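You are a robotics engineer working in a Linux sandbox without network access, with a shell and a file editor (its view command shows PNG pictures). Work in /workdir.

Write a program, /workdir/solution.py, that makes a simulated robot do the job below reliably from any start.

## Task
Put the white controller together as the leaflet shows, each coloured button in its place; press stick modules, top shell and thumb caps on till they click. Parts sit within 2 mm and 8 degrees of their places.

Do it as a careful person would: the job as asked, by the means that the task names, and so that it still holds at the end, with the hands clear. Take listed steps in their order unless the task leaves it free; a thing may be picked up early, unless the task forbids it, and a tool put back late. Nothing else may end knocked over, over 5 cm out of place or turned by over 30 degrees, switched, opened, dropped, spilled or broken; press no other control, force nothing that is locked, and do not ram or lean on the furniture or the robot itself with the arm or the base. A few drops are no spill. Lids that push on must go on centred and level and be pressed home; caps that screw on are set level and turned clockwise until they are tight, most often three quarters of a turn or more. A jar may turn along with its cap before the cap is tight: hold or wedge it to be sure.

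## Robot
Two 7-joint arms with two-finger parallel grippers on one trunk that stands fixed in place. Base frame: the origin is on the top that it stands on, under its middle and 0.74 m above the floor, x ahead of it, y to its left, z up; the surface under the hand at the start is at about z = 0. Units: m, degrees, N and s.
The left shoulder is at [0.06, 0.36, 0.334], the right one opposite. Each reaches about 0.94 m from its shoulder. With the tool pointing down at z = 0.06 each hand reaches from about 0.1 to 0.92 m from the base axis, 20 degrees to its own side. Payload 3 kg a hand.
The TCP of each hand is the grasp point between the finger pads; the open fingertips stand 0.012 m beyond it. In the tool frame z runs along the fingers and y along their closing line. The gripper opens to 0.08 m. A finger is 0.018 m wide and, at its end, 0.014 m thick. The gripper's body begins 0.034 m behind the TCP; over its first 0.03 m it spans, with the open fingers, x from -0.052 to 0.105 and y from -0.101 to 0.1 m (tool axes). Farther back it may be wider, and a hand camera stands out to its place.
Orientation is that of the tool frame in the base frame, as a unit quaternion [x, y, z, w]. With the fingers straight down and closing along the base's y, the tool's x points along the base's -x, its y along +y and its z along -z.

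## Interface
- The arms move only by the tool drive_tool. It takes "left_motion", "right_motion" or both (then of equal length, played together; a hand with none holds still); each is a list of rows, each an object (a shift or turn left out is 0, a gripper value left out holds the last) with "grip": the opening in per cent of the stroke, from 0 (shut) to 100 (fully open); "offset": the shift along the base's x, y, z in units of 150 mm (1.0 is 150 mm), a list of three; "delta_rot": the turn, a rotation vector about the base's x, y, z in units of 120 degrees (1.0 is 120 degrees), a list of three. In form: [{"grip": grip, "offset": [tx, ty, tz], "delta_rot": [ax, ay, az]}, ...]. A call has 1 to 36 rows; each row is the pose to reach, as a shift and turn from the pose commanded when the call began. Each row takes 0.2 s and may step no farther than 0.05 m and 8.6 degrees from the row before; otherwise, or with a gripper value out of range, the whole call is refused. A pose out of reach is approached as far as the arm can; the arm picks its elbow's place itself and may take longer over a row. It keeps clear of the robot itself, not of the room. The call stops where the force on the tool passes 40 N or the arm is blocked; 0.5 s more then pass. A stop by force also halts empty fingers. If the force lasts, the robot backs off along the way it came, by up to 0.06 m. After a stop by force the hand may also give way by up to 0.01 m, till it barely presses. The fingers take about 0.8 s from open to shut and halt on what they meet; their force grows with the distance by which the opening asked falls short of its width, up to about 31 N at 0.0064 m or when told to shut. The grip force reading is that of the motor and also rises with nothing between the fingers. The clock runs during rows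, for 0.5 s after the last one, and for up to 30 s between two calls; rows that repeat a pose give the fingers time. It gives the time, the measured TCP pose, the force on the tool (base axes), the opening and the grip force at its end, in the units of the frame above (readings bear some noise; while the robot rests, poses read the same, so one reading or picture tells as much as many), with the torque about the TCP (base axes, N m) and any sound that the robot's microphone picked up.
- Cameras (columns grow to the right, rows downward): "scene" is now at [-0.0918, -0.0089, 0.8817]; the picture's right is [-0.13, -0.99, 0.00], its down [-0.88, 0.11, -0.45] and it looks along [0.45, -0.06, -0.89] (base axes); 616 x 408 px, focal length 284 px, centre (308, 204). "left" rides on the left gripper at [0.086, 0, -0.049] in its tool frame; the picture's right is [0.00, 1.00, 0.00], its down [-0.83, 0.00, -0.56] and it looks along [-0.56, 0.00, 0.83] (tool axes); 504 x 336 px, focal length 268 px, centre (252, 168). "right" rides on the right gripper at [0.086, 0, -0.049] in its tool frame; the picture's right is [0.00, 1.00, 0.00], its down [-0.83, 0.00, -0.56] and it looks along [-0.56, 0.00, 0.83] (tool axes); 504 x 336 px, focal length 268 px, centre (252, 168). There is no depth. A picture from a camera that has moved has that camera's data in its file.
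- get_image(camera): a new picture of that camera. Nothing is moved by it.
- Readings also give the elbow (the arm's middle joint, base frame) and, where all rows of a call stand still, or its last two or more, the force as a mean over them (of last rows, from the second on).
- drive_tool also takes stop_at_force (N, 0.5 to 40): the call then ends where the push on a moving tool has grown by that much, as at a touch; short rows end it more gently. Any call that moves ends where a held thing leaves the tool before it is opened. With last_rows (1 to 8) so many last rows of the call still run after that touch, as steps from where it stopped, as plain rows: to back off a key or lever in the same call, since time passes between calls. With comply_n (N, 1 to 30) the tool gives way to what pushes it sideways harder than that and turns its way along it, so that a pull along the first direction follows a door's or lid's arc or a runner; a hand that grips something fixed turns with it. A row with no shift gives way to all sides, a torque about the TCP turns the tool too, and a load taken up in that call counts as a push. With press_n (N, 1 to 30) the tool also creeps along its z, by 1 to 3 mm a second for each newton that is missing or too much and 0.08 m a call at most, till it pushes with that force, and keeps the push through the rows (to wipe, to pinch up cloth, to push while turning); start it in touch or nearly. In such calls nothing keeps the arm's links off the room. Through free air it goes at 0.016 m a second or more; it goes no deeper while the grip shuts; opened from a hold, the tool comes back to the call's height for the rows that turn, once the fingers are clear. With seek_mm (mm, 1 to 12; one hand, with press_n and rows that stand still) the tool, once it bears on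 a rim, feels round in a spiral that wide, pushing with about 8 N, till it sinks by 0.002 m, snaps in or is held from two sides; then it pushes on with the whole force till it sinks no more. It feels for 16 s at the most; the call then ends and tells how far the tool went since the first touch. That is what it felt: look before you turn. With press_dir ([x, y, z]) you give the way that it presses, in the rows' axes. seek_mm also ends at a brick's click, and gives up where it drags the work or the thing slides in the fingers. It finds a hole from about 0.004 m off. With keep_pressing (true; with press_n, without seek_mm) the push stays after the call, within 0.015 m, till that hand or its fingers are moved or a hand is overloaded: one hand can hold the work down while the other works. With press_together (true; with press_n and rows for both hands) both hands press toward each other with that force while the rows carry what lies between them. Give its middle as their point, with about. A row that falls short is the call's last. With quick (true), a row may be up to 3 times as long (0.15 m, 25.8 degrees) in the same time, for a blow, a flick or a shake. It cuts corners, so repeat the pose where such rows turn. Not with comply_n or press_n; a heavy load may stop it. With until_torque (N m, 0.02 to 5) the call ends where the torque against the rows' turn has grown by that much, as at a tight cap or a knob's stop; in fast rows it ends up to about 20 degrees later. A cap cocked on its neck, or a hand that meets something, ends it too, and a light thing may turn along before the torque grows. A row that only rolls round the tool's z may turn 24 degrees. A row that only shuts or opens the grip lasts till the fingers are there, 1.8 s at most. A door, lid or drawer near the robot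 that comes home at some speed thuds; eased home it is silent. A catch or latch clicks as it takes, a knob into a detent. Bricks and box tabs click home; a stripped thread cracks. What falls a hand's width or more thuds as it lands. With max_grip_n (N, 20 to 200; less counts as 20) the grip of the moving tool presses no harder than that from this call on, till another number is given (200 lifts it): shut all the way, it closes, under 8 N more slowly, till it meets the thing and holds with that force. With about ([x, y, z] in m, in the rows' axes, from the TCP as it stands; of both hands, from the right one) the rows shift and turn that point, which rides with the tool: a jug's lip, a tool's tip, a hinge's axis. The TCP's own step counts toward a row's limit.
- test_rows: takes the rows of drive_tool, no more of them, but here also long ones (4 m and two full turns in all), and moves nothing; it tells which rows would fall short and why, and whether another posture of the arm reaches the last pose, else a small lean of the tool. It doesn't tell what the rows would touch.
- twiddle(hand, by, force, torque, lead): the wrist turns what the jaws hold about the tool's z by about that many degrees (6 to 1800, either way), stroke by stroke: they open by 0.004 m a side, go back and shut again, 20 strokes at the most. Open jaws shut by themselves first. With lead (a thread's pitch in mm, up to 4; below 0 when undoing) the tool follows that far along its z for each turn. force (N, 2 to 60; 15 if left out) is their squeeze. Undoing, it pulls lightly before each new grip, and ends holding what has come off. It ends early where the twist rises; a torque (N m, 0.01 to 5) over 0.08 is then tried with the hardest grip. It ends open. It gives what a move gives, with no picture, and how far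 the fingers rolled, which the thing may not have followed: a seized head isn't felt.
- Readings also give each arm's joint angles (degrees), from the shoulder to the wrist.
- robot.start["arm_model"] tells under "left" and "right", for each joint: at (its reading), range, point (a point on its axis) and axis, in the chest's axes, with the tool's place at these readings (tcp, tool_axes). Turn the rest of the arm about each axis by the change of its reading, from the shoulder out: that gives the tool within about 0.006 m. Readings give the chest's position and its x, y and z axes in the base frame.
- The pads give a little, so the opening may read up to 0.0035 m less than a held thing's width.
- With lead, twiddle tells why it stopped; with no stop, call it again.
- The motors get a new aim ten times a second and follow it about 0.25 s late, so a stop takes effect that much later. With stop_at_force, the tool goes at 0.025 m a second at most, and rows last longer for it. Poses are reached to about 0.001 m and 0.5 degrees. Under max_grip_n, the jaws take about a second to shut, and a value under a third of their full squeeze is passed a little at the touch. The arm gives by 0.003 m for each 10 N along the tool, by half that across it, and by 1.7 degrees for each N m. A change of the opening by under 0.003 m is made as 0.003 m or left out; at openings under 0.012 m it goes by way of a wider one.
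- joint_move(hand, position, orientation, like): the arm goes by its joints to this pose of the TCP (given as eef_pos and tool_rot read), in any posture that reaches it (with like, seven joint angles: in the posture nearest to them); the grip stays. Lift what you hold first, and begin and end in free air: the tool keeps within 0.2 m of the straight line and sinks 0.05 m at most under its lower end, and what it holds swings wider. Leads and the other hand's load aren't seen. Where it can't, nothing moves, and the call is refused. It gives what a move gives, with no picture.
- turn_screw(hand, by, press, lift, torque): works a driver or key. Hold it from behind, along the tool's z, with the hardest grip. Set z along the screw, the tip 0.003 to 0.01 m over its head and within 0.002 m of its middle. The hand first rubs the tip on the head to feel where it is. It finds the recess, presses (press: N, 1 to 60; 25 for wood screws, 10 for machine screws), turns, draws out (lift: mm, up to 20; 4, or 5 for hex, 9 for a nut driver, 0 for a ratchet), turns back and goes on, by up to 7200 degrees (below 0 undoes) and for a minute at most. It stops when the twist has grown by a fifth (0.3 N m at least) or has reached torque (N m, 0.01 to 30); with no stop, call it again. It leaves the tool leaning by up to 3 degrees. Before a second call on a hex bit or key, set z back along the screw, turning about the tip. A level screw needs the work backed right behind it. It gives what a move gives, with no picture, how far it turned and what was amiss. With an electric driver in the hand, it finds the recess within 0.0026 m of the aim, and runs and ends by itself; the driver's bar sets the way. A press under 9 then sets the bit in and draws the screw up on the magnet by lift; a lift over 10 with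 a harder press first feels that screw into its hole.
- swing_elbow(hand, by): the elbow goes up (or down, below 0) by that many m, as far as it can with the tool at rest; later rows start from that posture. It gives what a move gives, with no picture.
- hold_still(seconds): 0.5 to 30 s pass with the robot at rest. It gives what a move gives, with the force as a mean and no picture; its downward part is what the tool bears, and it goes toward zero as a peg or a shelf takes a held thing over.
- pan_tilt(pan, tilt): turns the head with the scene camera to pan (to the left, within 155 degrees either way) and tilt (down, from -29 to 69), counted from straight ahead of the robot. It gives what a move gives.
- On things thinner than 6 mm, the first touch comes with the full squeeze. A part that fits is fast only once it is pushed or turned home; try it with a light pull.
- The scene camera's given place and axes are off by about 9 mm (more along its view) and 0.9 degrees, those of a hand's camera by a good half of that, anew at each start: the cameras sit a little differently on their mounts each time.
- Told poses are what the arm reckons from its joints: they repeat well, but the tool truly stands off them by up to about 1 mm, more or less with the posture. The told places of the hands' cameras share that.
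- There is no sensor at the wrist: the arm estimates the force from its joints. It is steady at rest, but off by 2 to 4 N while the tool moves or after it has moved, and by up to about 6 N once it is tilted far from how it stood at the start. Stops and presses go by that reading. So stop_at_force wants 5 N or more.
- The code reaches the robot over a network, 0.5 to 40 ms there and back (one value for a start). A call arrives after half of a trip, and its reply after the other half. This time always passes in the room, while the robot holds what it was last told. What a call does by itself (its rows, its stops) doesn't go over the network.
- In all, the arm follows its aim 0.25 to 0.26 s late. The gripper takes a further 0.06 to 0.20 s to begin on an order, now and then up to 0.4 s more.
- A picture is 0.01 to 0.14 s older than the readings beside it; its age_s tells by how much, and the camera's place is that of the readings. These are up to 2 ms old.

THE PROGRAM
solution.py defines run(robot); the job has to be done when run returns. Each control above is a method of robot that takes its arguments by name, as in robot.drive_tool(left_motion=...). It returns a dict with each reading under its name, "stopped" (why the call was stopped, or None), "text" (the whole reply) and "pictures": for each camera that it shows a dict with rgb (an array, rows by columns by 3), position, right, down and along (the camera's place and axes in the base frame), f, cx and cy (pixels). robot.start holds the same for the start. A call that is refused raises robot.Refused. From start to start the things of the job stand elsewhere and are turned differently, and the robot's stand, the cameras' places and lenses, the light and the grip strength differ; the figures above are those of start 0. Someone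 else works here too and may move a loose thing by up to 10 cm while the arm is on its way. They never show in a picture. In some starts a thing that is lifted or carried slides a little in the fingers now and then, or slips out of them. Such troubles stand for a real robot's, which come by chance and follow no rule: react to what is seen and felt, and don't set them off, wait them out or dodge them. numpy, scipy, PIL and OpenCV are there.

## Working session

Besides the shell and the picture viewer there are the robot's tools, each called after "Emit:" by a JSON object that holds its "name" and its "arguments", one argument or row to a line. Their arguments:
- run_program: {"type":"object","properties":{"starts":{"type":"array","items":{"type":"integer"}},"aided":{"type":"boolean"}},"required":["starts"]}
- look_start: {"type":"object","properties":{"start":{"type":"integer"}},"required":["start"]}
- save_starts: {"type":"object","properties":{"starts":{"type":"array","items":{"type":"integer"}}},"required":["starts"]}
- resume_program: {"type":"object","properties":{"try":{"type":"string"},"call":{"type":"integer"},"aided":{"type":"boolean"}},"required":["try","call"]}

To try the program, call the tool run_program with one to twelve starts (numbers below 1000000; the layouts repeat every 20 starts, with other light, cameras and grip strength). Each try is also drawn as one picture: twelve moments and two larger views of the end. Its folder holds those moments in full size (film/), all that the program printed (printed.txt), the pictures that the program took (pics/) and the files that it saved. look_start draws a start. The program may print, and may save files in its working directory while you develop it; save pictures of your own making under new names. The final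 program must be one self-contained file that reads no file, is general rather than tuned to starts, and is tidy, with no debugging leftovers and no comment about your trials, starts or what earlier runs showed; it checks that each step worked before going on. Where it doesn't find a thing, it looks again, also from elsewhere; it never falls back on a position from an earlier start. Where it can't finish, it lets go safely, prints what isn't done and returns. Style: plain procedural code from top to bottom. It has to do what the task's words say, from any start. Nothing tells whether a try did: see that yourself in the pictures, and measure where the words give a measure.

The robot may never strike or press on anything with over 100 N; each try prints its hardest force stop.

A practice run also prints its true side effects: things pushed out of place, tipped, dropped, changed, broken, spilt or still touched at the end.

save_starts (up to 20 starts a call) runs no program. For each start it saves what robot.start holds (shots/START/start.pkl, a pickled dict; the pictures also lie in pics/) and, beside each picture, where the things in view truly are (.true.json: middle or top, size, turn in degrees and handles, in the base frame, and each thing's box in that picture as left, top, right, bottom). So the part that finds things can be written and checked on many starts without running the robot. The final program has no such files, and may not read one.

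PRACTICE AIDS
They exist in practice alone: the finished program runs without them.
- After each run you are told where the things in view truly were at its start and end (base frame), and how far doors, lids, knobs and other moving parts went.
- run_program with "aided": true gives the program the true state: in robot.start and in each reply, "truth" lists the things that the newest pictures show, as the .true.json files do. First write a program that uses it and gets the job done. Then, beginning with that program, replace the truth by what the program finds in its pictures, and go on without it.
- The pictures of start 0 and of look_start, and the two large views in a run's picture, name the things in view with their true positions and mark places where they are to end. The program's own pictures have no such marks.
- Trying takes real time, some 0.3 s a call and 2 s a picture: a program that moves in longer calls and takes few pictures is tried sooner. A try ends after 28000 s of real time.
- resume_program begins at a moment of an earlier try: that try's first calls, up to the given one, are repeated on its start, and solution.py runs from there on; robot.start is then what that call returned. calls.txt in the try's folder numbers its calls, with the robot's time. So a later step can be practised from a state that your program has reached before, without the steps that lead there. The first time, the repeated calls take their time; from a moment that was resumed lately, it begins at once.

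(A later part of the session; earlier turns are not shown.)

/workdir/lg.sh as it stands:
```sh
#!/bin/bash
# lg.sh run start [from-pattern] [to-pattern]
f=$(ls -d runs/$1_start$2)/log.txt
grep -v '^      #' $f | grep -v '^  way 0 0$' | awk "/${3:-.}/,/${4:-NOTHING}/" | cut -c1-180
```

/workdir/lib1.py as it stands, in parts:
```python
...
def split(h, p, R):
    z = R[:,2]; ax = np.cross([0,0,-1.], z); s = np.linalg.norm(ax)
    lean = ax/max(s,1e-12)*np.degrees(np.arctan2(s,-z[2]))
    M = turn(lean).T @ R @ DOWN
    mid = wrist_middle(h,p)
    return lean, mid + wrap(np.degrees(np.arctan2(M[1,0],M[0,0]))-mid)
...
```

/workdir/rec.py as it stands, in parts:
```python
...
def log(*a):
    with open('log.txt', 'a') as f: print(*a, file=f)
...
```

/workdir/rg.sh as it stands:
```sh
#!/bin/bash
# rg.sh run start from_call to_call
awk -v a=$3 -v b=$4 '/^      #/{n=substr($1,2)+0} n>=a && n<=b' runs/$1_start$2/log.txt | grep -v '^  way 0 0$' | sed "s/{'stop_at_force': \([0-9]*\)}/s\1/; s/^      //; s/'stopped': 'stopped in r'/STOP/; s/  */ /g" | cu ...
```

```bash
cd /workdir && cat drops.py audit.py | head -80; ls runs | sed 's/_start.*//' | sort -u | tail -8
```

```text
import sys,glob,re
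for d in sorted(glob.glob('runs/%s_start*'%sys.argv[1]),key=lambda d:int(d.split('start')[1])):
    if len(sys.argv)>2 and d.split('start')[1] not in sys.argv[2:]: continue
    out=[];on=False;call=''
    for l in open(d+'/log.txt'):
        w=l.split()
        if l.startswith('      #'): call=w[0]; continue
        if l.startswith('STEP'):
            if on: out.append('OK\n')
            on=False; step=l[5:].split(' t=')[0]
        elif w[0]=='DROP': on=True; out.append('  '+' '.join(w[1:])+' '+call+':')
        elif w[0]=='LOST' and not on: on=True; out.append('  REAL '+step+' '+call+':')
        elif on:
            if w[0]=='stray': out.append('S(t%s %s)'%(w[-3],w[-1]))
            elif w[0]=='seen': out.append('seen(t%s %s)'%(w[-5].split('.')[0],w[-1]))
            elif w[0] in('DRAG','LOST','SLID','STUCK'): out.append(w[0]+(call if w[0]=='DRAG' else ''))
            elif w[0]=='GRASP': out.append('miss'+call)
            elif w[0]=='taken': out.append('take'+call)
            elif w[0]=='put': out.append('put')
            elif w[0]=='NO': out.append('noplan')
            elif w[0]=='CHECK': out.append('check')
    print(d[5:]); print('',' '.join(out))
import pickle,glob,sys,re,numpy as np
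wrap=lambda a,p=360:(a+p/2)%p-p/2
SEATS={'controller battery':[(0,-3)],'rumble motor':[(-58.5,-48),(58.5,-48)],'controller board':[(0,0.22)],'stick module':[(-15,-13),(15,-13)],'direction pad':[(-42,4)],'button pad':[(42,4)],
 'teal button':[(29.5,4)],'yellow button':[(42,16.5)],'purple button':[(54.5,4)],'orange button':[(42,-8.5)],'thumb cap':[(-15,-13),(15,-13)]}
PER={'controller battery':180,'rumble motor':360,'controller board':360,'stick module':90,'direction pad':90,'button pad':90}
for d in sorted(glob.glob('runs/%s_start*'%sys.argv[1]),key=lambda d:int(d.split('start')[1])):
    if len(sys.argv)>2 and d.split('start')[1] not in sys.argv[2:]: continue
    try: L=open(d+'/log.txt').read().splitlines()
    except FileNotFoundError: print(d,'no log'); continue
    step=None; notes=[]; snaps={}; n=0; touches=0
    for l in L:
        if l.startswith('STEP'): n+=1; step=l[5:].split(' t=')[0]; touches=0; hover=0
        tag=lambda s:notes.append('%s:%s'%(step,s))
        if "'snap" in l and l.split()[2] in('drive',): snaps[n,step]=1
        for k in ('GRASP FAILED','LOST','SLID','NO PLAN','STUCK','HARDEST','swing refused'):
            if k in l: tag(k if k!='HARDEST' else l.strip())
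        if l.startswith('      #') and l.split()[2]=='touch':
            touches+=1
            if touches==2 or touches==4 or touches==8: tag('touch%d'%touches)
        if l.startswith('  SEEK'): tag('seek'+re.sub(r'\s+',' ',l[6:]))
        if l.startswith('  seen') and float(l.split('score')[1])<0.4: tag('seen '+l.split('score')[1])
        if l.startswith('  found lower') or (l.startswith('  assembly') and float(l.split()[1])<0.3): tag('assembly lost')
        if re.search(r"'heard': '(?!snap)",l) and l.split()[2] in('drive','swing'): tag(re.search(r"'heard': '([^']*)",l).group(1))
        if l.startswith('      #') and "'stopped'" in l and (l.split()[2]=='swing' or l.split()[2]=='drive' and '{\'stop_at' not in l and 'press_n' not in l): tag('BUMP '+l.split()[0])
    surveys=sum(1 for a,b in zip(['']+L,L) if b.startswith('  found') and not a.startswith('  found'))
    print(d[5:],'snaps',len(snaps),'surveys',surveys,'|','; '.join(notes))
    P=pickle.load(open(d+'/pics.pkl','rb')); last={}; shell=None
    for p in P:
        for t in p['truth'] or []:
            if t['name']=='lower shell': shell=t
        for t in p['truth'] or []:
            if t['name'] in SEATS and shell and not any(h is not None for *_,h in p['things'] if _[0] in t['name']):
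                a=np.radians(shell['yaw']); R=np.array([[np.cos(a),-np.sin(a)],[np.sin(a),np.cos(a)]])
                uv=R.T@(1000*(np.array(t['centre'][:2])-shell['centre'][:2]))+(0,-22.3)
                for k,s in enumerate(SEATS[t['name']]):
                    if np.linalg.norm(uv-s)<7: last[t['name'],k]=(uv-s,1000*t['centre'][2],wrap(t['yaw']-shell['yaw'],PER.get(t['name'],1)),t['tilt'])
    if last: print('     ',' '.join('%s(%.0f,%.0f z%.0f y%.0f t%d)'%(k[0].split()[-1 if 'button' not in k[0][-6:] else 0][:4],*v[0],v[1],v[2],v[3]) for k,v in last.items() if np.linalg.norm(v[0])>1.7 or abs(v[2])>2.5 or v[3]>2 or 'motor' in k[0]),len(last))
021
022
023
024
025
026
027
028
```

```bash
cd /workdir && ./lg.sh 028 17 'STEP board' 'STEP module' | head -70
```

```text
STEP board t=217
  plan board right direct [276.81 199.65  20.15   0.     0.     0.   203.28] 56.3
  way 0.0 rows [54, 55, 55, 61, 61, 61] j3 2
  seen board [258.91 192.03  10.3 ] moved [0.56 0.09 0.  ] tilt 0.0 yaw 23 score 0.59
  plan board right direct [277.46 199.6   20.15   0.     0.     0.   202.83] 56.3
  taken 0.46 [-1.21 -0.36 -0.05] gap 45.2
  way 0.7 rows [29, 55, 55, 62, 62, 62] j3 1
  way 0.9 rows [59, 59, 59, 78, 78, 78] j3 -13
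  LOST
  way -1.1 joints [62, 99, 99, 191, 191, 191] j3 -22
  way -1.1 joints [191, 191, 191, 191, 191, 191] j3 -1
  way -1.1 joints [191, 191, 191, 191, 191, 191] j3 2
  way -1.1 joints [191, 191, 191, 420, 420, 420] j3 2
  way -1.1 joints [420, 420, 420, 191, 191, 191] j3 -1
  way -1.1 joints [191, 191, 191, 191, 191, 191] j3 1
  assembly 0.43 [-0.12 -0.35 -0.13] -0.26
  way -1.1 joints [191, 191, 191, 106, 106, 106] j3 2
  way 0.0 rows [106, 106, 106, 96, 96, 96] j3 2
  way 0.4 rows [96, 96, 96, 106, 106, 106] j3 7
  assembly 0.53 [-0.04  0.25  0.12] 0.38
  stray board [294.5  123.56  19.32] tilt 12 score 0.51
  found top shell [397.59 210.93  16.4 ] tilt 0 score 0.68
  found button pad [ 346.92 -282.04    3.35] tilt 0 score 0.57
  found cap [266.56 -84.39  14.45] tilt 0 score 0.61
  found direction pad [ 448.35 -218.51   16.5 ] tilt 0 score 0.56
  found cap [ 256.79 -150.3    14.45] tilt 0 score 0.57
  found module [ 293.97 -137.94   15.35] tilt 91 score 0.48
  found teal button [464.   -17.87  15.75] tilt 0 score 0.54
  found module [ 312.46 -100.12   18.25] tilt 0 score 0.45
  found orange button [442.28  30.01  15.75] tilt 0 score 0.50
  found yellow button [427.3  -43.49  15.75] tilt 0 score 0.36
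  found purple button [481.6  -44.97   4.34] tilt 86 score 0.30
  found board [294.5  123.56  19.32] tilt 12 score 0.51
  NO PLAN
  way -1.1 joints [106, 106, 106, 420, 420, 420] j3 20
  DRAG [294.5  123.56  36.99   0.     0.     0.    90.  ] [-12.71  24.95]
  way -1.1 joints [420, 420, 420, 90, 90, 49] j3 -4
  way -1.1 joints [53, 90, 90, 191, 191, 191] j3 2
  way -1.1 joints [191, 191, 191, 191, 191, 191] j3 -0
  way -1.1 joints [191, 191, 191, 191, 191, 191] j3 2
  way -1.1 joints [191, 191, 191, 420, 420, 420] j3 0
  way -1.1 joints [420, 420, 420, 191, 191, 191] j3 -1
  way -1.1 joints [191, 191, 191, 191, 191, 191] j3 8
  assembly 0.51 [ 0.4  -0.42  0.14] 0.06
  way -1.1 joints [191, 191, 191, 106, 106, 106] j3 2
  way 0.0 rows [106, 106, 106, 96, 96, 96] j3 -1
  way 0.4 rows [96, 96, 96, 106, 106, 106] j3 8
  assembly 0.58 [-0.36  0.38 -0.2 ] 0.10
  found top shell [397.08 209.95  16.4 ] tilt 0 score 0.71
  found board [286.07 142.79  10.3 ] tilt 0 score 0.49
  found teal button [464.96 -17.35  15.75] tilt 0 score 0.71
  found cap [ 256.05 -150.55   14.45] tilt 0 score 0.61
  found cap [265.9  -84.41  14.45] tilt 0 score 0.60
  found button pad [ 346.66 -282.29    3.35] tilt 0 score 0.52
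  found direction pad [ 447.75 -219.29   16.5 ] tilt 0 score 0.56
  found orange button [442.67  30.78  15.75] tilt 0 score 0.61
  found yellow button [428.38 -44.09  15.75] tilt 0 score 0.52
  found purple button [484.54 -44.76   4.16] tilt 84 score 0.52
  found module [ 312.41 -100.02   18.25] tilt 0 score 0.43
  found module [ 295.18 -138.58   13.97] tilt 92 score 0.37
  plan board right move [274.95 147.31  20.45   0.     0.     0.   156.79] 56.3
  way -1.1 joints [106, 106, 106, 420, 420, 420] j3 20
  way -1.1 joints [420, 420, 420, 90, 90, 61] j3 -3
  seen board [287.96 143.29  13.95] moved [1.89 0.5  3.65] tilt 3.1 yaw -23 score 0.38
  plan board right direct [269.59 150.78  23.81   0.     0.     0.   157.12] 56.3
  way 0.0 rows [33, 55, 55, 55, 55, 54] j3 2
  taken 0.35 [-1.23 -0.08 -0.01] gap 45.2
  way 0.0 rows [32, 55, 55, 78, 78, 78] j3 2
  LOST
  way -1.1 joints [71, 108, 108, 191, 191, 191] j3 0
```

```bash
cd /workdir && grep -n -m3 'LOST' runs/028_start17/log.txt; ./rg.sh 028 17 138 156 230
```

```text
204:  LOST
335:  LOST
671:  LOST
#139 r drive [290.3 -28.9 53.6] err [ 0. -0.1 -0.1] F [-0.4, -0.3, 0.4] gap 59.8 [ 53 14 2 154 -2 12 -154] 
 assembly 0.49 [-0.31 0.29 0.4 ] 0.06
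 CHECK motor 0.50 [-0.06 0.17 1.24] [-1.99 -1.6 -1.22] False 0.50 0.40
STEP board t=217
 plan board right direct [276.81 199.65 20.15 0. 0. 0. 203.28] 56.3
 way 0.0 rows [54, 55, 55, 61, 61, 61] j3 2
#141 r drive [239.8 183.8 61.3] err [-0.3 -0. -0.1] F [1.0, -1.6, -0.7] gap 56.8 [ 70 30 2 122 -2 29 -131] 
#143 r drive [277.6 200.2 33. ] err [ 0.8 0.6 -0.4] F [0.5, -0.2, 2.0] gap 56.8 [ 68 37 1 114 -1 29 -134] 
 seen board [258.91 192.03 10.3 ] moved [0.56 0.09 0. ] tilt 0.0 yaw 23 score 0.59
 plan board right direct [277.46 199.6 20.15 0. 0. 0. 202.83] 56.3
#145 r drive [277.6 200.1 33. ] err [ 0.1 0.5 -0.4] F [0.4, -0.2, 1.4] gap 56.8 [ 68 37 1 114 -1 29 -134] 
#146 r drive s8 [277.3 200.3 24.6] err [-0.2 0.7 -0.6] F [0.9, 0.1, 1.9] gap 56.8 [ 68 38 1 114 -1 28 -134] 
#147 r drive s8 [277.4 199.2 25.7] err [-0.2 0.3 -0. ] F [1.3, 0.0, 1.5] gap 56.8 [ 68 38 1 114 -1 28 -134] 
#148 r drive s8 [278. 199. 19.4] err [0.4 0.1 0.2] F [0.6, 0.4, 2.5] gap 56.8 [ 68 39 1 114 -1 28 -134] 
#149 r drive [278. 198.9 19.5] err [ 0.4 -0. 0.3] F [0.5, 0.4, 1.2] gap 45.2 [ 68 39 1 114 -1 28 -134] 
 taken 0.46 [-1.21 -0.36 -0.05] gap 45.2
#151 r drive [277.9 198.7 28.9] err [ 0.3 -0.2 -0.3] F [0.9, -0.3, -0.7] gap 45.2 [ 68 37 1 114 -1 28 -134] 
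 way 0.7 rows [29, 55, 55, 62, 62, 62] j3 1
#152 r drive [315.2 95.5 59. ] err [-25.4 73.8 -3. ] F [0.8, 0.8, 0.1] gap 38.8 [ 75 25 -13 132 14 24 -86] {STOP}
 way 0.9 rows [59, 59, 59, 78, 78, 78] j3 -13
#153 r drive [338.2 49.6 78. ] err [ 0.3 -0.3 0. ] F [0.8, -0.4, 0.7] gap 38.8 [ 83 21 -24 137 21 25 -49] 
#155 r drive [338. 10.4 50.4] err [-0.1 0.5 0.4] F [0.2, -0.9, 0.0] gap 38.8 [ 78 22 -20 142 24 19 -55] 
 LOST
```

```bash
cd /workdir && cat > bg.py <<'E'
import sys,glob,re
# all board grasps: last descent row, closing row, and outcome
for run in sys.argv[2:]:
  for d in sorted(glob.glob('runs/%s_start*'%run),key=lambda d:int(d.split('start')[1])):
    try: L=open(d+'/log.txt').read().splitlines()
    except: continue
    kind=None
    for i,l in enumerate(L):
        if l.startswith('  plan'): kind=l[7:].split(' right')[0].split(' left')[0]; plan=l
        if l.startswith('  taken') and kind==sys.argv[1]:
            rows=[x for x in L[max(0,i-6):i] if x.startswith('      #')][-2:]
            out='?'
            for x in L[i+1:]:
                if x.startswith(('  LOST','  CHECK','  put down','  DROP','  SLID')): out=x.split()[0]; 
                if x.startswith(('  LOST','  CHECK','  DROP','STEP','  plan')): break
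            print(d[5:],plan.split()[-9 if False else 3+len(kind.split())-1],' | '.join(re.sub(r'\s+',' ',r.split('F',1)[0].split('at',2)[-1][-40:]+'F'+r.split('F',1)[1][:50]) if 'F' in r else r for r in rows),l[7:],out)
E
./rg.sh 028 17 146 147 300; python bg.py board 028 | cut -c1-260 | head -5
```

```text
#146 r drive s8 [277.3 200.3 24.6] err [-0.2 0.7 -0.6] F [0.9, 0.1, 1.9] gap 56.8 [ 68 38 1 114 -1 28 -134] 
#147 r drive s8 [277.4 199.2 25.7] err [-0.2 0.3 -0. ] F [1.3, 0.0, 1.5] gap 56.8 [ 68 38 1 114 -1 28 -134] 
028_start0 move } [273.1 225.6 19.1] err [0. 0.3 0.5] F [0.4, -0.8, 0.6] gap 55.9 [ 68 41 2 108 -3 3 |  [273.2 225.7 19.1] err [0.1 0.4 0.5] F [-0.1, -1.5, 0.9] gap 45.1 [ 68 41 2 108 -3   0.59 [-0.36 -0.22 -0.07] gap 45.1 put
028_start0 direct } [287.5 246.2 18.8] err [0.3 0.2 0.5] F [-0.9, -5.2, 7.1] gap 57.3 [ 80 45 -10 102 13  |  [287.3 246.1 18.7] err [0.1 0.1 0.4] F [-2.1, -2.6, 2.8] gap 45.1 [ 80 45 -10 102 13   0.48 [ 0.01 -0.01 -0.22] gap 45.1 CHECK
028_start2 direct 273.2 229.8 19.4] err [-1. 0.2 0.4] F [0.2, -2.4, 4.9] gap 56.8 [ 60 43 10 107 -14 3 | 273.3 229.8 19.4] err [-0.9 0.2 0.4] F [0.1, -0.3, 1.1] gap 45.1 [ 60 42 10 107 -14 3  0.58 [ 0.09 -0.05 -0.09] gap 45.1 CHECK
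028_start4 direct 239.1 149.7 19.2] err [-0. -0.2 0.7] F [-0.7, -1.2, 5.7] gap 56.3 [ 57 33 12 126 -19  | 239.1 149.5 19.2] err [-0. -0.4 0.7] F [-1.1, 0.4, 5.1] gap 45.1 [ 57 33 12 126 -19 2  0.57 [-0.37  0.16 -0.01] gap 45.1 DROP
028_start4 direct 410.3 34.3 19.2] err [ 0. -0.5 0.7] F [0.6, -2.0, 2.3] gap 51.0 [ 61 32 -10 129 15 2 | 410.3 34.6 19.1] err [ 0. -0.2 0.6] F [-0.1, -3.3, 4.4] gap 45.1 [ 60 32 -10 129 15   0.46 [ 0.08  0.09 -0.12] gap 45.1 CHECK
```

```bash
cd /workdir && cat > bg.py <<'E'
import sys,glob,re
num=lambda s:[float(x) for x in re.findall(r'-?\d+\.?\d*',s)]
def row(r):
    b=re.findall(r'\[([^\]]*)\]',r); p,e,f=num(b[0]),num(b[1]),num(b[2])
    return p,e,f,float(re.search(r'gap ([\d.]+)',r).group(1)),'stopped' in r
for run in sys.argv[2:]:
  for d in sorted(glob.glob('runs/%s_start*'%run),key=lambda d:int(d.split('start')[1])):
    try: L=open(d+'/log.txt').read().splitlines()
    except: continue
    kind=None
    for i,l in enumerate(L):
        if l.startswith('  plan'): kind=l[7:].split(' right')[0].split(' left')[0]; plan=l
        if l.startswith('  taken') and kind==sys.argv[1]:
            a,b=[row(x) for x in L[max(0,i-6):i] if x.startswith('      #')][-2:]
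            out='?'
            for x in L[i+1:]:
                if x.startswith(('  LOST','  CHECK','  put down','  DROP','  SLID')): out=x.split()[0]; 
                if x.startswith(('  LOST','  CHECK','  DROP','STEP','  plan')): break
            print(d[5:].replace('start',''),'direct' if 'direct' in plan else 'move  ','z %.1f Fz %4.1f %s| z %.1f Fz %4.1f gap %.1f'%(a[0][2],a[2][2],'S' if a[4] else ' ',b[0][2],b[2][2],b[3]),re.sub(r'\s+',' ',l[7:].split('gap')[0]),out)
E
python bg.py board 024 025 027 028
```

```text
024_13 direct z 19.2 Fz  3.8  | z 19.0 Fz  4.0 gap 45.1  0.60 [ 0.22 0.05 -0.05]  CHECK
024_14 direct z 19.2 Fz  2.0  | z 19.1 Fz  0.0 gap 45.2  0.52 [-0.04 0.23 -0.23]  CHECK
024_16 direct z 19.3 Fz -0.1  | z 19.2 Fz  2.2 gap 45.1  0.56 [ 0.11 0.18 -0.23]  CHECK
024_17 direct z 19.1 Fz  6.3  | z 19.1 Fz  4.3 gap 45.2  0.51 [-0.99 -0.09 -0.12]  CHECK
025_20 move   z 19.3 Fz  2.9  | z 19.3 Fz  3.8 gap 45.2  0.49 [-0.09 -0.33 -0.07]  put
025_20 move   z 19.4 Fz  2.3  | z 19.6 Fz  3.9 gap 45.2  0.49 [-0.09 -0.32 0.03]  put
025_20 direct z 19.4 Fz  2.0  | z 19.1 Fz  4.8 gap 45.2  0.47 [-0.27 -0.09 -0.07]  CHECK
025_22 direct z 19.2 Fz  0.6  | z 19.2 Fz -0.3 gap 45.2  0.62 [-0.02 0.16 -0.04]  CHECK
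025_23 direct z 19.6 Fz  5.3  | z 19.4 Fz  5.0 gap 45.2  0.58 [ 0.38 -0.04 -0.32]  CHECK
025_24 direct z 19.1 Fz  1.8  | z 18.9 Fz  2.5 gap 45.2  0.58 [-0.44 0.1 -0.13]  CHECK
025_25 direct z 19.3 Fz  2.9  | z 19.3 Fz  3.6 gap 45.1  0.50 [-0.81 -0.03 -0.11]  CHECK
025_26 direct z 19.4 Fz  3.4  | z 19.3 Fz  3.4 gap 45.5  0.62 [ 0.11 0.11 -0.24]  CHECK
025_27 direct z 19.7 Fz  2.8 S| z 20.2 Fz  1.0 gap 45.2  0.59 [-0.27 -0.12 -0.1 ]  CHECK
025_29 direct z 19.2 Fz  5.1  | z 19.1 Fz  5.2 gap 45.4  0.43 [-0.05 -0.19 -0.36]  CHECK
025_30 direct z 19.2 Fz  7.0  | z 19.0 Fz  5.7 gap 45.0  0.61 [-0.6 -0.2 -0.09]  CHECK
025_31 direct z 19.2 Fz  4.0  | z 19.2 Fz  3.9 gap 45.3  0.49 [-0.97 0.17 -0.37]  CHECK
025_38 move   z 19.2 Fz  2.8  | z 19.2 Fz  3.2 gap 44.9  0.54 [-1.06 -0.36 -0.16]  put
025_38 direct z 19.3 Fz  1.8  | z 19.4 Fz  2.5 gap 45.2  0.45 [-0.11 -0.06 -0.28]  CHECK
025_39 direct z 19.2 Fz  0.6  | z 19.1 Fz  3.6 gap 45.2  0.35 [-1.25 -0.2 -0.08]  CHECK
027_1 direct z 19.4 Fz  0.9  | z 19.3 Fz  0.0 gap 44.9  0.53 [-0. -0.11 -0.17]  CHECK
028_0 move   z 19.1 Fz  0.6  | z 19.1 Fz  0.9 gap 45.1  0.59 [-0.36 -0.22 -0.07]  put
028_0 direct z 18.8 Fz  7.1  | z 18.7 Fz  2.8 gap 45.1  0.48 [ 0.01 -0.01 -0.22]  CHECK
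028_2 direct z 19.4 Fz  4.9  | z 19.4 Fz  1.1 gap 45.1  0.58 [ 0.09 -0.05 -0.09]  CHECK
028_4 direct z 19.2 Fz  5.7  | z 19.2 Fz  5.1 gap 45.1  0.57 [-0.37 0.16 -0.01]  DROP
028_4 direct z 19.2 Fz  2.3  | z 19.1 Fz  4.4 gap 45.1  0.46 [ 0.08 0.09 -0.12]  CHECK
028_5 direct z 19.3 Fz  3.0  | z 19.2 Fz  4.1 gap 45.1  0.53 [-0.05 -0.04 -0.21]  CHECK
028_6 direct z 19.6 Fz -0.1  | z 19.6 Fz  0.3 gap 45.2  0.42 [-0.31 0.06 -0.45]  CHECK
028_12 direct z 19.4 Fz  2.1  | z 19.0 Fz  4.7 gap 45.2  0.44 [-0.41 0.03 -0.31]  CHECK
028_13 direct z 19.4 Fz  2.8  | z 19.4 Fz  3.0 gap 45.1  0.56 [-0.28 0.11 -0.23]  DROP
028_13 move   z 33.5 Fz  0.8  | z 33.3 Fz  2.2 gap 45.3  0.46 [-0.42 -0.08 -0.06]  put
028_13 direct z 19.2 Fz  2.7  | z 19.2 Fz  2.1 gap 45.1  0.59 [-0.13 0.03 -0.17]  CHECK
028_14 direct z 19.3 Fz  0.7  | z 19.3 Fz -1.0 gap 45.2  0.52 [-0.09 -0.01 -0.06]  LOST
028_14 direct z 19.0 Fz -0.8  | z 19.0 Fz -0.5 gap 45.2  0.52 [-0. -0.12 0.2 ]  LOST
028_14 move   z 23.1 Fz -1.5  | z 23.1 Fz -1.0 gap 45.2  0.53 [-0.3 0.03 -0.03]  put
028_14 direct z 19.2 Fz  0.0  | z 19.2 Fz -0.6 gap 45.2  0.49 [0.04 0.16 0.04]  CHECK
028_14 move   z 32.5 Fz  0.7  | z 32.0 Fz -0.6 gap 47.6  0.31 [-1.53 -0.44 -0.07]  put
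028_16 direct z 19.4 Fz  1.1  | z 19.5 Fz  0.9 gap 45.1  0.59 [-0.31 -0.17 -0. ]  CHECK
028_17 direct z 19.4 Fz  2.5  | z 19.5 Fz  1.2 gap 45.2  0.46 [-1.21 -0.36 -0.05]  LOST
028_17 direct z 22.8 Fz  2.6  | z 22.8 Fz  2.7 gap 45.2  0.35 [-1.23 -0.08 -0.01]  LOST
028_17 move   z 25.5 Fz  1.7  | z 25.4 Fz  1.7 gap 44.5  0.33 [-1.19 0.14 0. ]  put
028_17 direct z 19.3 Fz  3.0  | z 19.4 Fz  4.5 gap 45.2  0.51 [ 0.19 -0. -0.3 ]  CHECK
```

```bash
cd /workdir && ./lg.sh 028 14 'STEP board' | grep -v 'found\|way' | head -70; grep -n 'taken 0.31' runs/028_start14/log.txt
```

```text
STEP board t=613
  plan board right direct [273.1  229.6   20.29   0.     0.     0.    90.22] 56.3
  seen board [273.23 209.97  10.44] moved [-0.17  0.38  0.  ] tilt 0.0 yaw -90 score 0.48
  plan board right direct [272.95 229.97  20.29   0.     0.     0.    90.18] 56.3
  taken 0.52 [-0.09 -0.01 -0.06] gap 45.2
  LOST
  assembly 0.66 [ 0.23 -0.27  0.25] -0.07
  assembly 0.70 [ 0.25 -0.36  0.53] -0.01
  plan board right direct [273.8  233.77  20.29   0.     0.     0.    90.  ] 56.3
  seen board [273.44 213.79  10.44] moved [-0.57  0.03  0.  ] tilt 0.0 yaw -90 score 0.48
  plan board right direct [273.15 233.8   20.29   0.     0.     0.    90.2 ] 56.3
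  taken 0.52 [-0.   -0.12  0.2 ] gap 45.2
  LOST
  assembly 0.66 [ 0.22 -0.13  0.36] -0.18
  assembly 0.67 [ 0.02 -0.03  0.32] 0.08
  plan board right move [300.54 153.62  20.59   0.     0.     0.    83.92] 56.3
  seen board [301.56 158.45  14.36] moved [0.59 2.86 3.91] tilt 6.5 yaw -94 score 0.24
  assembly 0.64 [ 0.25 -0.04  0.38] -0.06
  assembly 0.67 [-0.06 -0.07  0.21] 0.10
  stray board [302.39 156.78  15.86] tilt 6 score 0.55
  plan board right move [302.3  158.72  24.91   0.     0.     0.    86.22] 56.3
  seen board [302.18 156.8   15.34] moved [-0.21  0.03 -0.52] tilt 6.2 yaw -93 score 0.41
  plan board right move [302.08 158.75  24.2    0.     0.     0.    86.47] 56.3
  taken 0.53 [-0.3   0.03 -0.03] gap 45.2
  put down [276.84 209.01  21.09   0.    -6.17   0.    90.  ] tilt 0.0
  held 0.56 [-0.1   0.01  0.03] [0.16 0.06 0.04]
  assembly 0.68 [-0.08 -0.07  0.32] -0.13
  assembly 0.73 [-0.16  0.23  0.36] 0.10
  plan board right direct [277.96 227.54  20.29   0.     0.     0.    89.77] 56.3
  seen board [288.02 207.26   7.21] moved [ 9.93 -0.28 -3.23] tilt 13.1 yaw 78 score 0.08
  assembly 0.66 [-0.12  0.12  0.42] 0.02
  assembly 0.72 [ 0.05 -0.21  0.33] 0.03
  plan board right direct [317.35 222.01  20.29   0.     0.     0.    81.3 ] 56.3
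  seen board [314.02 202.4   10.44] moved [-0.52  0.18  0.  ] tilt 0.0 yaw -99 score 0.45
  plan board right direct [316.77 222.22  20.29   0.     0.     0.    81.43] 56.3
  taken 0.49 [0.04 0.16 0.04] gap 45.2
  held 0.55 [-0.01 -0.01  0.04] [ 0.16 -0.02  0.  ]
  assembly 0.46 [ 0.08  0.22 -0.5 ] 0.12
  CHECK board 0.52 [0.32 0.18 3.29] [-4.6  -1.91  0.36] False 0.40 0.52
  plan board right move [338.44  31.32  33.58   0.     0.     0.    90.63] 56.3
  seen board [338.67  29.74  26.11] moved [-0.06  0.39  0.31] tilt 6.6 yaw -90 score 0.40
  plan board right move [338.38  31.7   34.16   0.     0.     0.    90.21] 56.3
  taken 0.31 [-1.53 -0.44 -0.07] gap 47.6
  put down [276.84 209.48  20.64   0.    -2.92   0.    90.  ] tilt 0.0
  held 0.26 [ 0.    0.32 -0.02] [-0.02  0.12 -0.36]
  assembly 0.20 [-42.72  80.42  -0.59] 19.69
  assembly 0.07 [-4.55 -5.6   0.87] -0.64
  stray board [287.68 -87.01  54.65] tilt 34 score 0.09
  NO PLAN
  assembly 0.16 [-39.98  87.66   0.77] 26.71
  assembly 0.04 [-0.08  0.12 -0.35] -0.04
  stray board [309.02 127.19  57.16] tilt 14 score 0.07
  NO PLAN
  DRAG [280.43 209.1   24.36   0.     0.     0.   180.  ] [28.  0.]
  assembly 0.21 [-31.57  82.32   0.12] 19.51
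  assembly 0.07 [-4.56 -2.3   0.89] -0.75
  stray board [293.94 -86.29  59.86] tilt 36 score 0.09
  plan board right move [291.84 214.29  26.61  -0.    13.     0.    88.79] 56.3
  seen board [289.92 216.29  10.44] moved [-2.    9.85 -9.75] tilt 0.0 yaw -96 score 0.23
  assembly 0.05 [-42.21  16.33  -0.99] -13.14
  assembly 0.07 [-3.68 -4.81  0.79] 1.49
  stray board [303.45 133.51  45.24] tilt 24 score 0.09
  NO PLAN
  assembly 0.21 [-31.79  82.61  -0.4 ] 19.79
  assembly 0.04 [-0.09 -0.19 -0.09] 0.11
  stray board [236.29 126.79  40.17] tilt 52 score 0.07
  NO PLAN
  assembly 0.19 [-31.62  82.51   0.36] 19.45
  assembly 0.06 [-0.17 -0.19 -0.75] -0.12
  stray board [306.44 133.8   46.77] tilt 29 score 0.10
841:  taken 0.31 [-1.53 -0.44 -0.07] gap 47.6
```

```bash
cd /workdir && awk '/STEP board/{f=1} f' runs/028_start14/log.txt | grep -A7 'taken 0.52' | sed 's/  */ /g' | cut -c1-170; awk '/taken 0.49 \[0.04/{f=1} f' runs/028_start14/log.txt | head -42| sed 's/  */ /g' | cut -c1-170
```

```text
 taken 0.52 [-0.09 -0.01 -0.06] gap 45.2
 #354 r drive [273.2 229.9 28.3] err [ 0.2 -0.1 -0.5] F [-0.6, 0.5, -1.3] gap 45.2 [ 61 41 9 108 -11 32 -12] 
 way 0.0 rows [29, 55, 55, 78, 78, 78] j3 9
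 #355 r drive [276.7 221.8 57. ] err [-60.6 131.9 -20.9] F [-1.4, 1.9, -3.0] gap 38.8 [ 59 37 10 111 -11 33 -13] {'stopped': 'stopped in r'}
 LOST
 #356 r drive [276.7 221.9 56.8] err [ 0. 0.1 -0.2] F [-1.5, 1.6, -3.4] gap 56.8 [ 59 37 10 111 -11 33 -13] 
 #357 r drive [276.5 221.6 69.4] err [-0.2 -0.2 0.4] F [-3.4, -0.3, -1.1] gap 56.8 [ 59 35 11 111 -11 34 -14] 
 way -1.1 joints [69, 107, 107, 191, 191, 191] j3 11
--
 taken 0.52 [-0. -0.12 0.2 ] gap 45.2
 #406 r drive [272.4 233.3 29. ] err [-0.3 -0.2 0.2] F [-2.7, 0.2, -1.4] gap 45.2 [ 69 41 2 107 -2 32 -19] 
 way 0.0 rows [29, 55, 55, 78, 78, 78] j3 2
 #407 r drive [318. 132.8 71.2] err [-19.7 43.4 -6.4] F [-1.6, -0.3, -0.2] gap 38.4 [ 62 27 0 126 0 27 -28] {'stopped': 'stopped in r'}
 LOST
 #408 r drive [318. 132.5 71. ] err [ 0. -0.3 -0.2] F [-1.2, -0.8, -2.0] gap 56.4 [ 62 27 0 126 0 27 -28] 
 #409 r drive [318. 132.8 83.1] err [ 0. 0. -0.1] F [-0.2, 0.1, -2.1] gap 56.4 [ 62 25 0 126 0 29 -28] 
 way -1.1 joints [83, 121, 121, 191, 191, 191] j3 0
 taken 0.49 [0.04 0.16 0.04] gap 45.2
 #587 r drive [316.9 222.3 28.9] err [0.1 0.1 0.1] F [-1.3, 0.7, -1.5] gap 45.2 [ 66 42 1 106 -1 32 -15] 
 way 0.0 rows [29, 55, 55, 78, 78, 78] j3 1
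 #588 r drive [337.7 89.3 77.6] err [-0. -0.2 -0.2] F [-0.6, -0.4, -1.6] gap 45.2 [ 57 23 1 131 -1 26 -31] 
 #590 r drive [337.9 49.5 49.7] err [-0. -0. -0.1] F [-1.2, 0.5, 0.6] gap 45.2 [ 54 23 1 137 -1 19 -34] 
 held 0.55 [-0.01 -0.01 0.04] [ 0.16 -0.02 0. ]
 #592 r drive {'stop_at_force': 8} [337.9 49.6 40. ] err [-0. 0.1 0.7] F [-1.3, 0.7, 2.6] gap 45.2 [ 54 25 1 137 -2 18 -33] 
 #592 r above [337.9 49.6 40. ] err [-0. 0.1 0.7] F [-1.3, 0.7, 2.6] gap 45.2 [ 54 25 1 137 -2 18 -33] 
 #593 r drive {'stop_at_force': 8} [338.2 49.8 33.7] err [0.3 0.3 6.1] F [-1.6, 0.1, 0.9] gap 45.2 [ 54 26 1 136 -2 18 -33] {'stopped': 'stopped in r'}
 #593 r touch [338.2 49.8 33.7] err [0.3 0.3 2.4] F [-1.6, 0.1, 0.9] gap 45.2 [ 54 26 1 136 -2 18 -33] {'stopped': 'stopped in r'}
 #594 r drive [338.2 49.8 33.7] err [0. 0. 0.] F [-1.8, -0.1, -0.1] gap 51.2 [ 54 26 1 136 -2 18 -33] 
 #595 r drive [337.9 49.9 46. ] err [-0.3 0.1 0.3] F [-1.8, -0.2, -0.3] gap 51.2 [ 54 24 1 137 -2 19 -33] 
 way 0.0 rows [46, 55, 55, 74, 74, 74] j3 1
 #596 r drive [337.5 88.8 73.2] err [-0.2 -0.7 -0.4] F [-3.1, -0.8, -1.3] gap 60.0 [ 56 23 2 131 -2 26 -31] 
 #598 r drive [337.5 49.3 45.4] err [-0.4 -0.2 -0.2] F [-4.1, -0.6, 1.0] gap 60.0 [ 54 24 2 137 -2 19 -33] 
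 assembly 0.46 [ 0.08 0.22 -0.5 ] 0.12
 CHECK board 0.52 [0.32 0.18 3.29] [-4.6 -1.91 0.36] False 0.40 0.52
 plan board right move [338.44 31.32 33.58 0. 0. 0. 90.63] 56.3
 way 0.0 rows [46, 55, 55, 80, 80, 80] j3 2
 #600 r drive [337.5 71.4 79.9] err [-0.5 0.1 0.3] F [-1.9, 0.3, -0.5] gap 56.0 [ 54 21 3 134 -2 25 -32] 
 #602 r drive [338.7 30.9 51.5] err [ 0.3 -0.4 -0.1] F [-1.2, 0.2, -0.6] gap 56.0 [ 52 22 2 140 -3 18 -34] 
 seen board [338.67 29.74 26.11] moved [-0.06 0.39 0.31] tilt 6.6 yaw -90 score 0.40
 plan board right move [338.38 31.7 34.16 0. 0. 0. 90.21] 56.3
 #604 r drive [338.7 30.9 51.5] err [ 0.3 -0.8 -0.1] F [-1.3, 0.8, -0.8] gap 56.0 [ 52 22 2 140 -3 18 -34] 
 #605 r drive {'stop_at_force': 8} [338.1 31.8 39.1] err [-0.3 0.1 -0.1] F [-2.1, -0.6, -0.1] gap 56.0 [ 52 24 2 140 -3 17 -34] 
 #606 r drive {'stop_at_force': 8} [338.4 31.6 32.5] err [ 0. -0.1 -0.2] F [-1.7, 0.1, 0.7] gap 56.0 [ 52 25 2 139 -3 16 -33] 
 #607 r drive [336.8 32. 32. ] err [-1.6 0.3 -0.7] F [-6.0, 0.4, -0.6] gap 47.6 [ 52 25 2 139 -3 16 -33] 
 taken 0.31 [-1.53 -0.44 -0.07] gap 47.6
 #609 r drive [338.1 31.3 41.7] err [-0.3 -0.4 -1. ] F [-1.9, 0.9, -3.8] gap 47.6 [ 52 23 2 140 -3 17 -33] 
 put down [276.84 209.48 20.64 0. -2.92 0. 90. ] tilt 0.0
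 way 0.0 rows [43, 55, 55, 58, 58, 33] j3 2
 #610 r drive [276.6 209.1 32.4] err [-0.2 -0.4 -0.2] F [-1.8, 0.0, -2.1] gap 47.6 [ 65 38 4 114 -3 26 -19] 
 held 0.26 [ 0. 0.32 -0.02] [-0.02 0.12 -0.36]
 #612 r drive {'stop_at_force': 7} [276.5 208.9 32.2] err [-0.3 -0.6 12.2] F [-2.2, 0.1, 0.2] gap 47.6 [ 65 38 4 114 -3 26 -19] {'stopped': 'stopped in r'}
 #613 r drive [276.5 208.9 32.4] err [0. 0. 0.2] F [-1.9, 0.0, -0.6] gap 54.4 [ 65 38 4 114 -3 26 -19] 
 #614 r drive [276.5 209.3 44. ] err [ 0. 0.4 -0.2] F [-2.0, -0.6, -1.7] gap 54.4 [ 65 36 4 115 -3 27 -19] 
 #615 r drive [276.6 209.7 58.8] err [ 0.1 0.8 -0.4] F [-3.5, 2.2, -2.3] gap 54.4 [ 65 34 4 115 -3 28 -19] 
 way -1.1 joints [59, 90, 90, 191, 191, 191] j3 4
 #616 r drive [276.6 209.5 89.9] err [ 0.1 0.6 -0.5] F [-2.1, 0.8, -0.9] gap 79.6 [ 64 30 5 116 -2 31 -19] 
 #617 r swing [ 409.5 -349.9 190.9] err [-0.5 -0.1 0.1] F [-2.4, -0.8, 1.6] gap 79.6 [ 13 -15 0 159 -39 51 -48] 
 #618 r drive [ 409.7 -349.4 190.7] err [-0.3 0.4 -0.1] F [-2.3, -0.7, 1.6] gap 79.6 [ 13 -15 0 159 -39 51 -48] 
 way -1.1 joints [191, 191, 191, 191, 191, 191] j3 -0
```

```bash
cd /workdir && ./lg.sh 028 2 'STEP cap' | grep -v 'way' | head -50; echo ======; ./lg.sh 028 16 'STEP cap' | grep -v 'way' | head -60
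```

```text
STEP cap t=689
  plan cap left direct [257.94 -99.8   25.29   0.     0.     0.   -90.03] 29
  seen cap [256.76 -99.79  14.49] moved [-1.18  0.    0.  ] tilt 0.0 yaw 1 score 0.68
  plan cap left direct [256.55 -99.72  25.29   0.     0.     0.   -89.51] 29
  taken 0.47 [-0.41 -0.03  0.02] gap 13.6
  assembly 0.78 [-1.49 -0.16  0.02] -0.47
  held 0.64 [ 0.28 -0.18  0.03] [-0.1   0.14  0.01]
  held 0.75 [ 0.37 -0.12  0.03] [-0.13  0.06 -0.  ]
  held 0.74 [ 0.35 -0.1   0.02] [-0.13  0.08  0.01]
  held 0.73 [ 0.38 -0.15  0.02] [-0.12  0.07  0.01]
STEP cap t=734
  plan cap left direct [ 256.46 -149.45   25.29    0.      0.      0.    -90.3 ] 29
  seen cap [ 256.62 -150.07   14.49] moved [ 0.15 -0.62  0.  ] tilt 0.0 yaw 1 score 0.69
  plan cap left direct [ 256.61 -150.08   25.29    0.      0.      0.    -86.91] 29
  taken 0.59 [1.33 1.04 0.01] gap 13.4
  DROP cap 12 12
  LOST
  assembly 0.66 [ 0.29 -0.69 -0.4 ] -0.17
  assembly 0.81 [-0.39  0.1  -0.27] -0.21
  stray cap [324.39  27.27  47.27] tilt 20 score 0.57
  found cap [324.39  27.27  47.27] tilt 20 score 0.57
  plan cap right move [322.57  20.23  57.5    0.   -11.     0.    75.32] 29
  seen cap [324.02  26.76  48.03] moved [-0.36 -0.51  0.75] tilt 20.1 yaw -1 score 0.56
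  plan cap right move [321.59  17.78  58.21  -0.   -11.     0.    74.17] 29
  taken 0.54 [ 0.18 -0.19 -0.02] gap 17.4
  put down [432.35 -71.49  27.59   0.     9.07   0.     0.  ] tilt 0.0
  held 0.60 [0.11 0.07 0.02] [-0.02  0.07 -0.05]
  assembly 0.73 [-0.45  1.07  0.16] -0.02
  assembly 0.86 [-0.01 -0.64  0.13] -0.09
  stray cap [325.73  44.64  45.03] tilt 10 score 0.56
  found cap [325.73  44.64  45.03] tilt 10 score 0.56
  plan cap left move [ 330.82   46.36   57.73    0.      0.      0.   -162.05] 29
  seen cap [325.45  44.88  45.47] moved [-0.28  0.24  0.44] tilt 8.3 yaw 3 score 0.48
  plan cap left move [ 332.52   47.24   58.28    0.      0.      0.   -162.04] 29
  taken 0.49 [ 0.15 -0.35 -0.03] gap 17.4
  put down [ 424.03  156.69   26.46   -0.     -8.23    0.   -120.  ] tilt 0.0
  put down [ 407.62  173.61   26.46   -0.     -8.23    0.   -150.  ] tilt 0.0
  put down [ 408.87  169.07   26.46    0.     -8.23    0.   -180.  ] tilt 0.0
  assembly 0.15 [58.87 23.27  0.68] 6.22
  assembly 0.06 [-6.03 -3.78  0.6 ] 1.48
  stray cap [381.21  84.45  21.69] tilt 64 score 0.31
  found cap [381.21  84.45  21.69] tilt 64 score 0.31
  NO PLAN
  DRAG [381.21  84.45  44.67   0.     0.     0.   180.  ] [28.  0.]
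  assembly 0.11 [82.72 16.41  1.53] 6.49
  assembly 0.06 [-0.04  0.28 -0.36] 0.13
  stray cap [340.21 -49.5    4.81] tilt 150 score 0.28
  found cap [438.6  -72.56  14.49] tilt 0 score 0.42
  plan cap left direct [ 438.6   -72.56   25.29    0.      0.      0.   -150.26] 29
  seen cap [438.2  -71.82  14.49] moved [-0.4   0.74  0.  ] tilt 0.0 yaw -1 score 0.71
======
STEP cap t=857
  plan cap left direct [ 255.89 -100.23   25.33    0.      0.      0.    -89.95] 29
  seen cap [256.99 -99.66  14.53] moved [1.11 0.57 0.  ] tilt 0.0 yaw 0 score 0.68
  plan cap left direct [257.   -99.67  25.33   0.     0.     0.   -89.62] 29
  taken 0.44 [ 0.51 -0.09  0.03] gap 14.1
  DROP cap 25 20
  LOST
  assembly 0.84 [-0.44  0.44  0.21] -0.08
  assembly 0.82 [ 0.27  0.3  -0.17] 0.17
  stray cap [280.55  65.55  29.87] tilt 80 score 0.24
  found cap [ 277.53 -148.57   14.53] tilt 0 score 0.62
  plan cap left direct [ 277.53 -148.57   25.33    0.      0.      0.   -105.11] 29
  seen cap [ 277.96 -148.77   14.53] moved [ 0.43 -0.2   0.  ] tilt 0.0 yaw 1 score 0.68
  plan cap left direct [ 277.93 -148.85   25.33    0.      0.      0.   -100.29] 29
  taken 0.46 [ 0.85  0.25 -0.  ] gap 14.1
  assembly 0.80 [ 0.17 -0.13  0.29] -0.25
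  held 0.63 [ 0.07 -0.37  0.02] [-0.05  0.19 -0.  ]
  held 0.75 [ 0.12 -0.37  0.02] [-0.04  0.19 -0.02]
STEP cap t=970
  NO PLAN
  assembly 0.85 [-0.56  0.09  0.55] 0.10
  assembly 0.81 [ 0.4   0.26 -0.29] 0.15
  stray cap [325.15  46.3   45.61] tilt 1 score 0.56
  found cap [325.15  46.3   45.61] tilt 1 score 0.56
  plan cap right move [323.39  47.38  55.78   0.     0.     0.   149.9 ] 29
  seen cap [325.21  46.99  45.69] moved [0.05 0.69 0.08] tilt 0.5 yaw 0 score 0.61
  plan cap right move [323.44  47.99  55.94   0.     0.     0.   150.33] 29
  taken 0.75 [ 0.08 -0.18  0.  ] gap 17.8
  put down [439.42 130.66  24.75   0.    -0.49   0.     0.  ] tilt 0.0
  put down [439.22 131.65  24.75  -0.    -0.49   0.    30.  ] tilt 0.0
  put down [438.55 132.4   24.75  -0.    -0.49   0.    60.  ] tilt 0.0
  assembly 0.08 [ 95.75 -21.84   0.15] 0.14
  assembly 0.07 [-5.88 -9.86 -0.9 ] 0.84
  stray cap [303.01  50.65  14.62] tilt 0 score 0.68
  found cap [303.01  50.65  14.62] tilt 0 score 0.68
  NO PLAN
  assembly 0.07 [ 1.07 -0.14 -0.56] -0.23
  assembly 0.07 [-5.85 -1.41 -0.28] 1.28
  stray cap [302.81  51.03  14.21] tilt 0 score 0.63
  found cap [302.81  51.03  14.21] tilt 0 score 0.63
  NO PLAN
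  assembly 0.14 [37.49 60.52  0.  ] -33.13
  assembly 0.06 [-6.14 -9.54 -0.83] 1.95
  stray cap [303.03  50.78  13.92] tilt 0 score 0.69
  found cap [303.03  50.78  13.92] tilt 0 score 0.69
  NO PLAN
  assembly 0.16 [45.33 61.66  0.41] -27.38
  assembly 0.06 [-9.38 -3.33 -0.79] 3.41
  stray cap [302.77  51.15  13.93] tilt 0 score 0.64
  found cap [302.77  51.15  13.93] tilt 0 score 0.64
  NO PLAN
  assembly 0.06 [ 99.   -15.81  -1.48] 6.40
  assembly 0.07 [-6.15 -9.68 -0.96] 1.58
  stray cap [303.07  50.79  14.41] tilt 0 score 0.71
  found cap [303.07  50.79  14.41] tilt 0 score 0.71
  NO PLAN
  assembly 0.07 [ 0.92 -0.12 -0.31] -0.15
  assembly 0.07 [-4.98 -2.47  1.04] -0.02
  stray cap [302.87  51.16  14.08] tilt 0 score 0.63
  found cap [302.87  51.16  14.08] tilt 0 score 0.63
```

```bash
cd /workdir && cat > gw.py <<'E'
import sys,glob,re,collections
S=collections.defaultdict(list); T=collections.defaultdict(list)
for run in sys.argv[1:]:
  for d in glob.glob('runs/%s_start*'%run):
    try: L=open(d+'/log.txt').read().splitlines()
    except: continue
    for l in L:
        if l.startswith('  plan'): kind=l[7:].split(' right')[0].split(' left')[0]; kind='button' if kind.endswith(' button') else kind; g=float(l.split()[-1])
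        if l.startswith('  taken'): S[kind].append(float(l.split()[-1]))
        if l.startswith('      #') and l.split()[2]=='touch': T[kind].append(float(re.findall(r'\[([^\]]*)\]',l)[1].split()[2]))
for k,v in S.items(): print(k,'gap',sorted(collections.Counter(round(x*2)/2 for x in v).items()))
for k,v in T.items(): print(k,'touch',sorted(collections.Counter(round(x*2)/2 for x in v).items()))
E
python gw.py 024 025 027 028
```

```text
battery gap [(29.0, 4), (29.5, 1), (44.5, 7), (45.0, 26)]
motor gap [(18.0, 2), (18.5, 68), (19.0, 31)]
board gap [(44.5, 1), (45.0, 35), (45.5, 4), (47.5, 1)]
module gap [(14.5, 11), (15.0, 72), (15.5, 1)]
direction pad gap [(23.0, 29), (23.5, 9), (24.5, 1)]
button pad gap [(31.0, 2), (31.5, 3), (38.0, 20), (38.5, 11), (39.0, 2)]
button gap [(7.5, 2), (8.0, 49), (8.5, 84)]
top shell gap [(57.5, 36)]
cap gap [(12.5, 1), (13.0, 12), (13.5, 33), (14.0, 16), (17.5, 5), (18.0, 1)]
battery touch [(-0.5, 5), (0.0, 15), (0.5, 1), (1.0, 1), (1.5, 1), (2.0, 1), (2.5, 1), (3.0, 1), (3.5, 2)]
motor touch [(-1.0, 5), (-0.5, 9), (0.0, 24), (0.5, 8), (1.0, 1), (3.5, 1), (4.0, 1), (5.0, 3), (5.5, 2), (6.0, 2), (17.0, 1), (17.5, 1)]
board touch [(1.5, 7), (2.0, 15), (2.5, 1), (4.0, 2), (4.5, 1), (5.5, 1)]
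module touch [(0.0, 1), (0.5, 6), (1.0, 29), (1.5, 12), (2.0, 1), (2.5, 4)]
direction pad touch [(-1.5, 3), (-1.0, 3), (-0.5, 10), (0.0, 2), (0.5, 2), (1.0, 1), (2.0, 6), (3.0, 3)]
button pad touch [(-1.5, 2), (-1.0, 8), (-0.5, 8), (0.0, 4), (2.0, 4)]
button touch [(-1.5, 7), (-1.0, 26), (-0.5, 25), (0.0, 24), (0.5, 7), (1.0, 1), (2.0, 1), (2.5, 11), (3.0, 6), (3.5, 22), (4.0, 6), (4.5, 4)]
top shell touch [(-0.5, 1), (0.5, 7), (1.0, 12), (1.5, 1), (2.0, 1), (2.5, 1), (4.0, 2), (4.5, 1), (6.0, 1), (7.5, 2), (8.0, 8), (8.5, 2), (9.0, 2), (17.0, 1)]
cap touch [(1.0, 2), (1.5, 1), (2.0, 13), (2.5, 20), (3.0, 4), (3.5, 3), (5.0, 2), (5.5, 5), (6.0, 2), (6.5, 2), (7.0, 2), (7.5, 3), (8.5, 1)]
```

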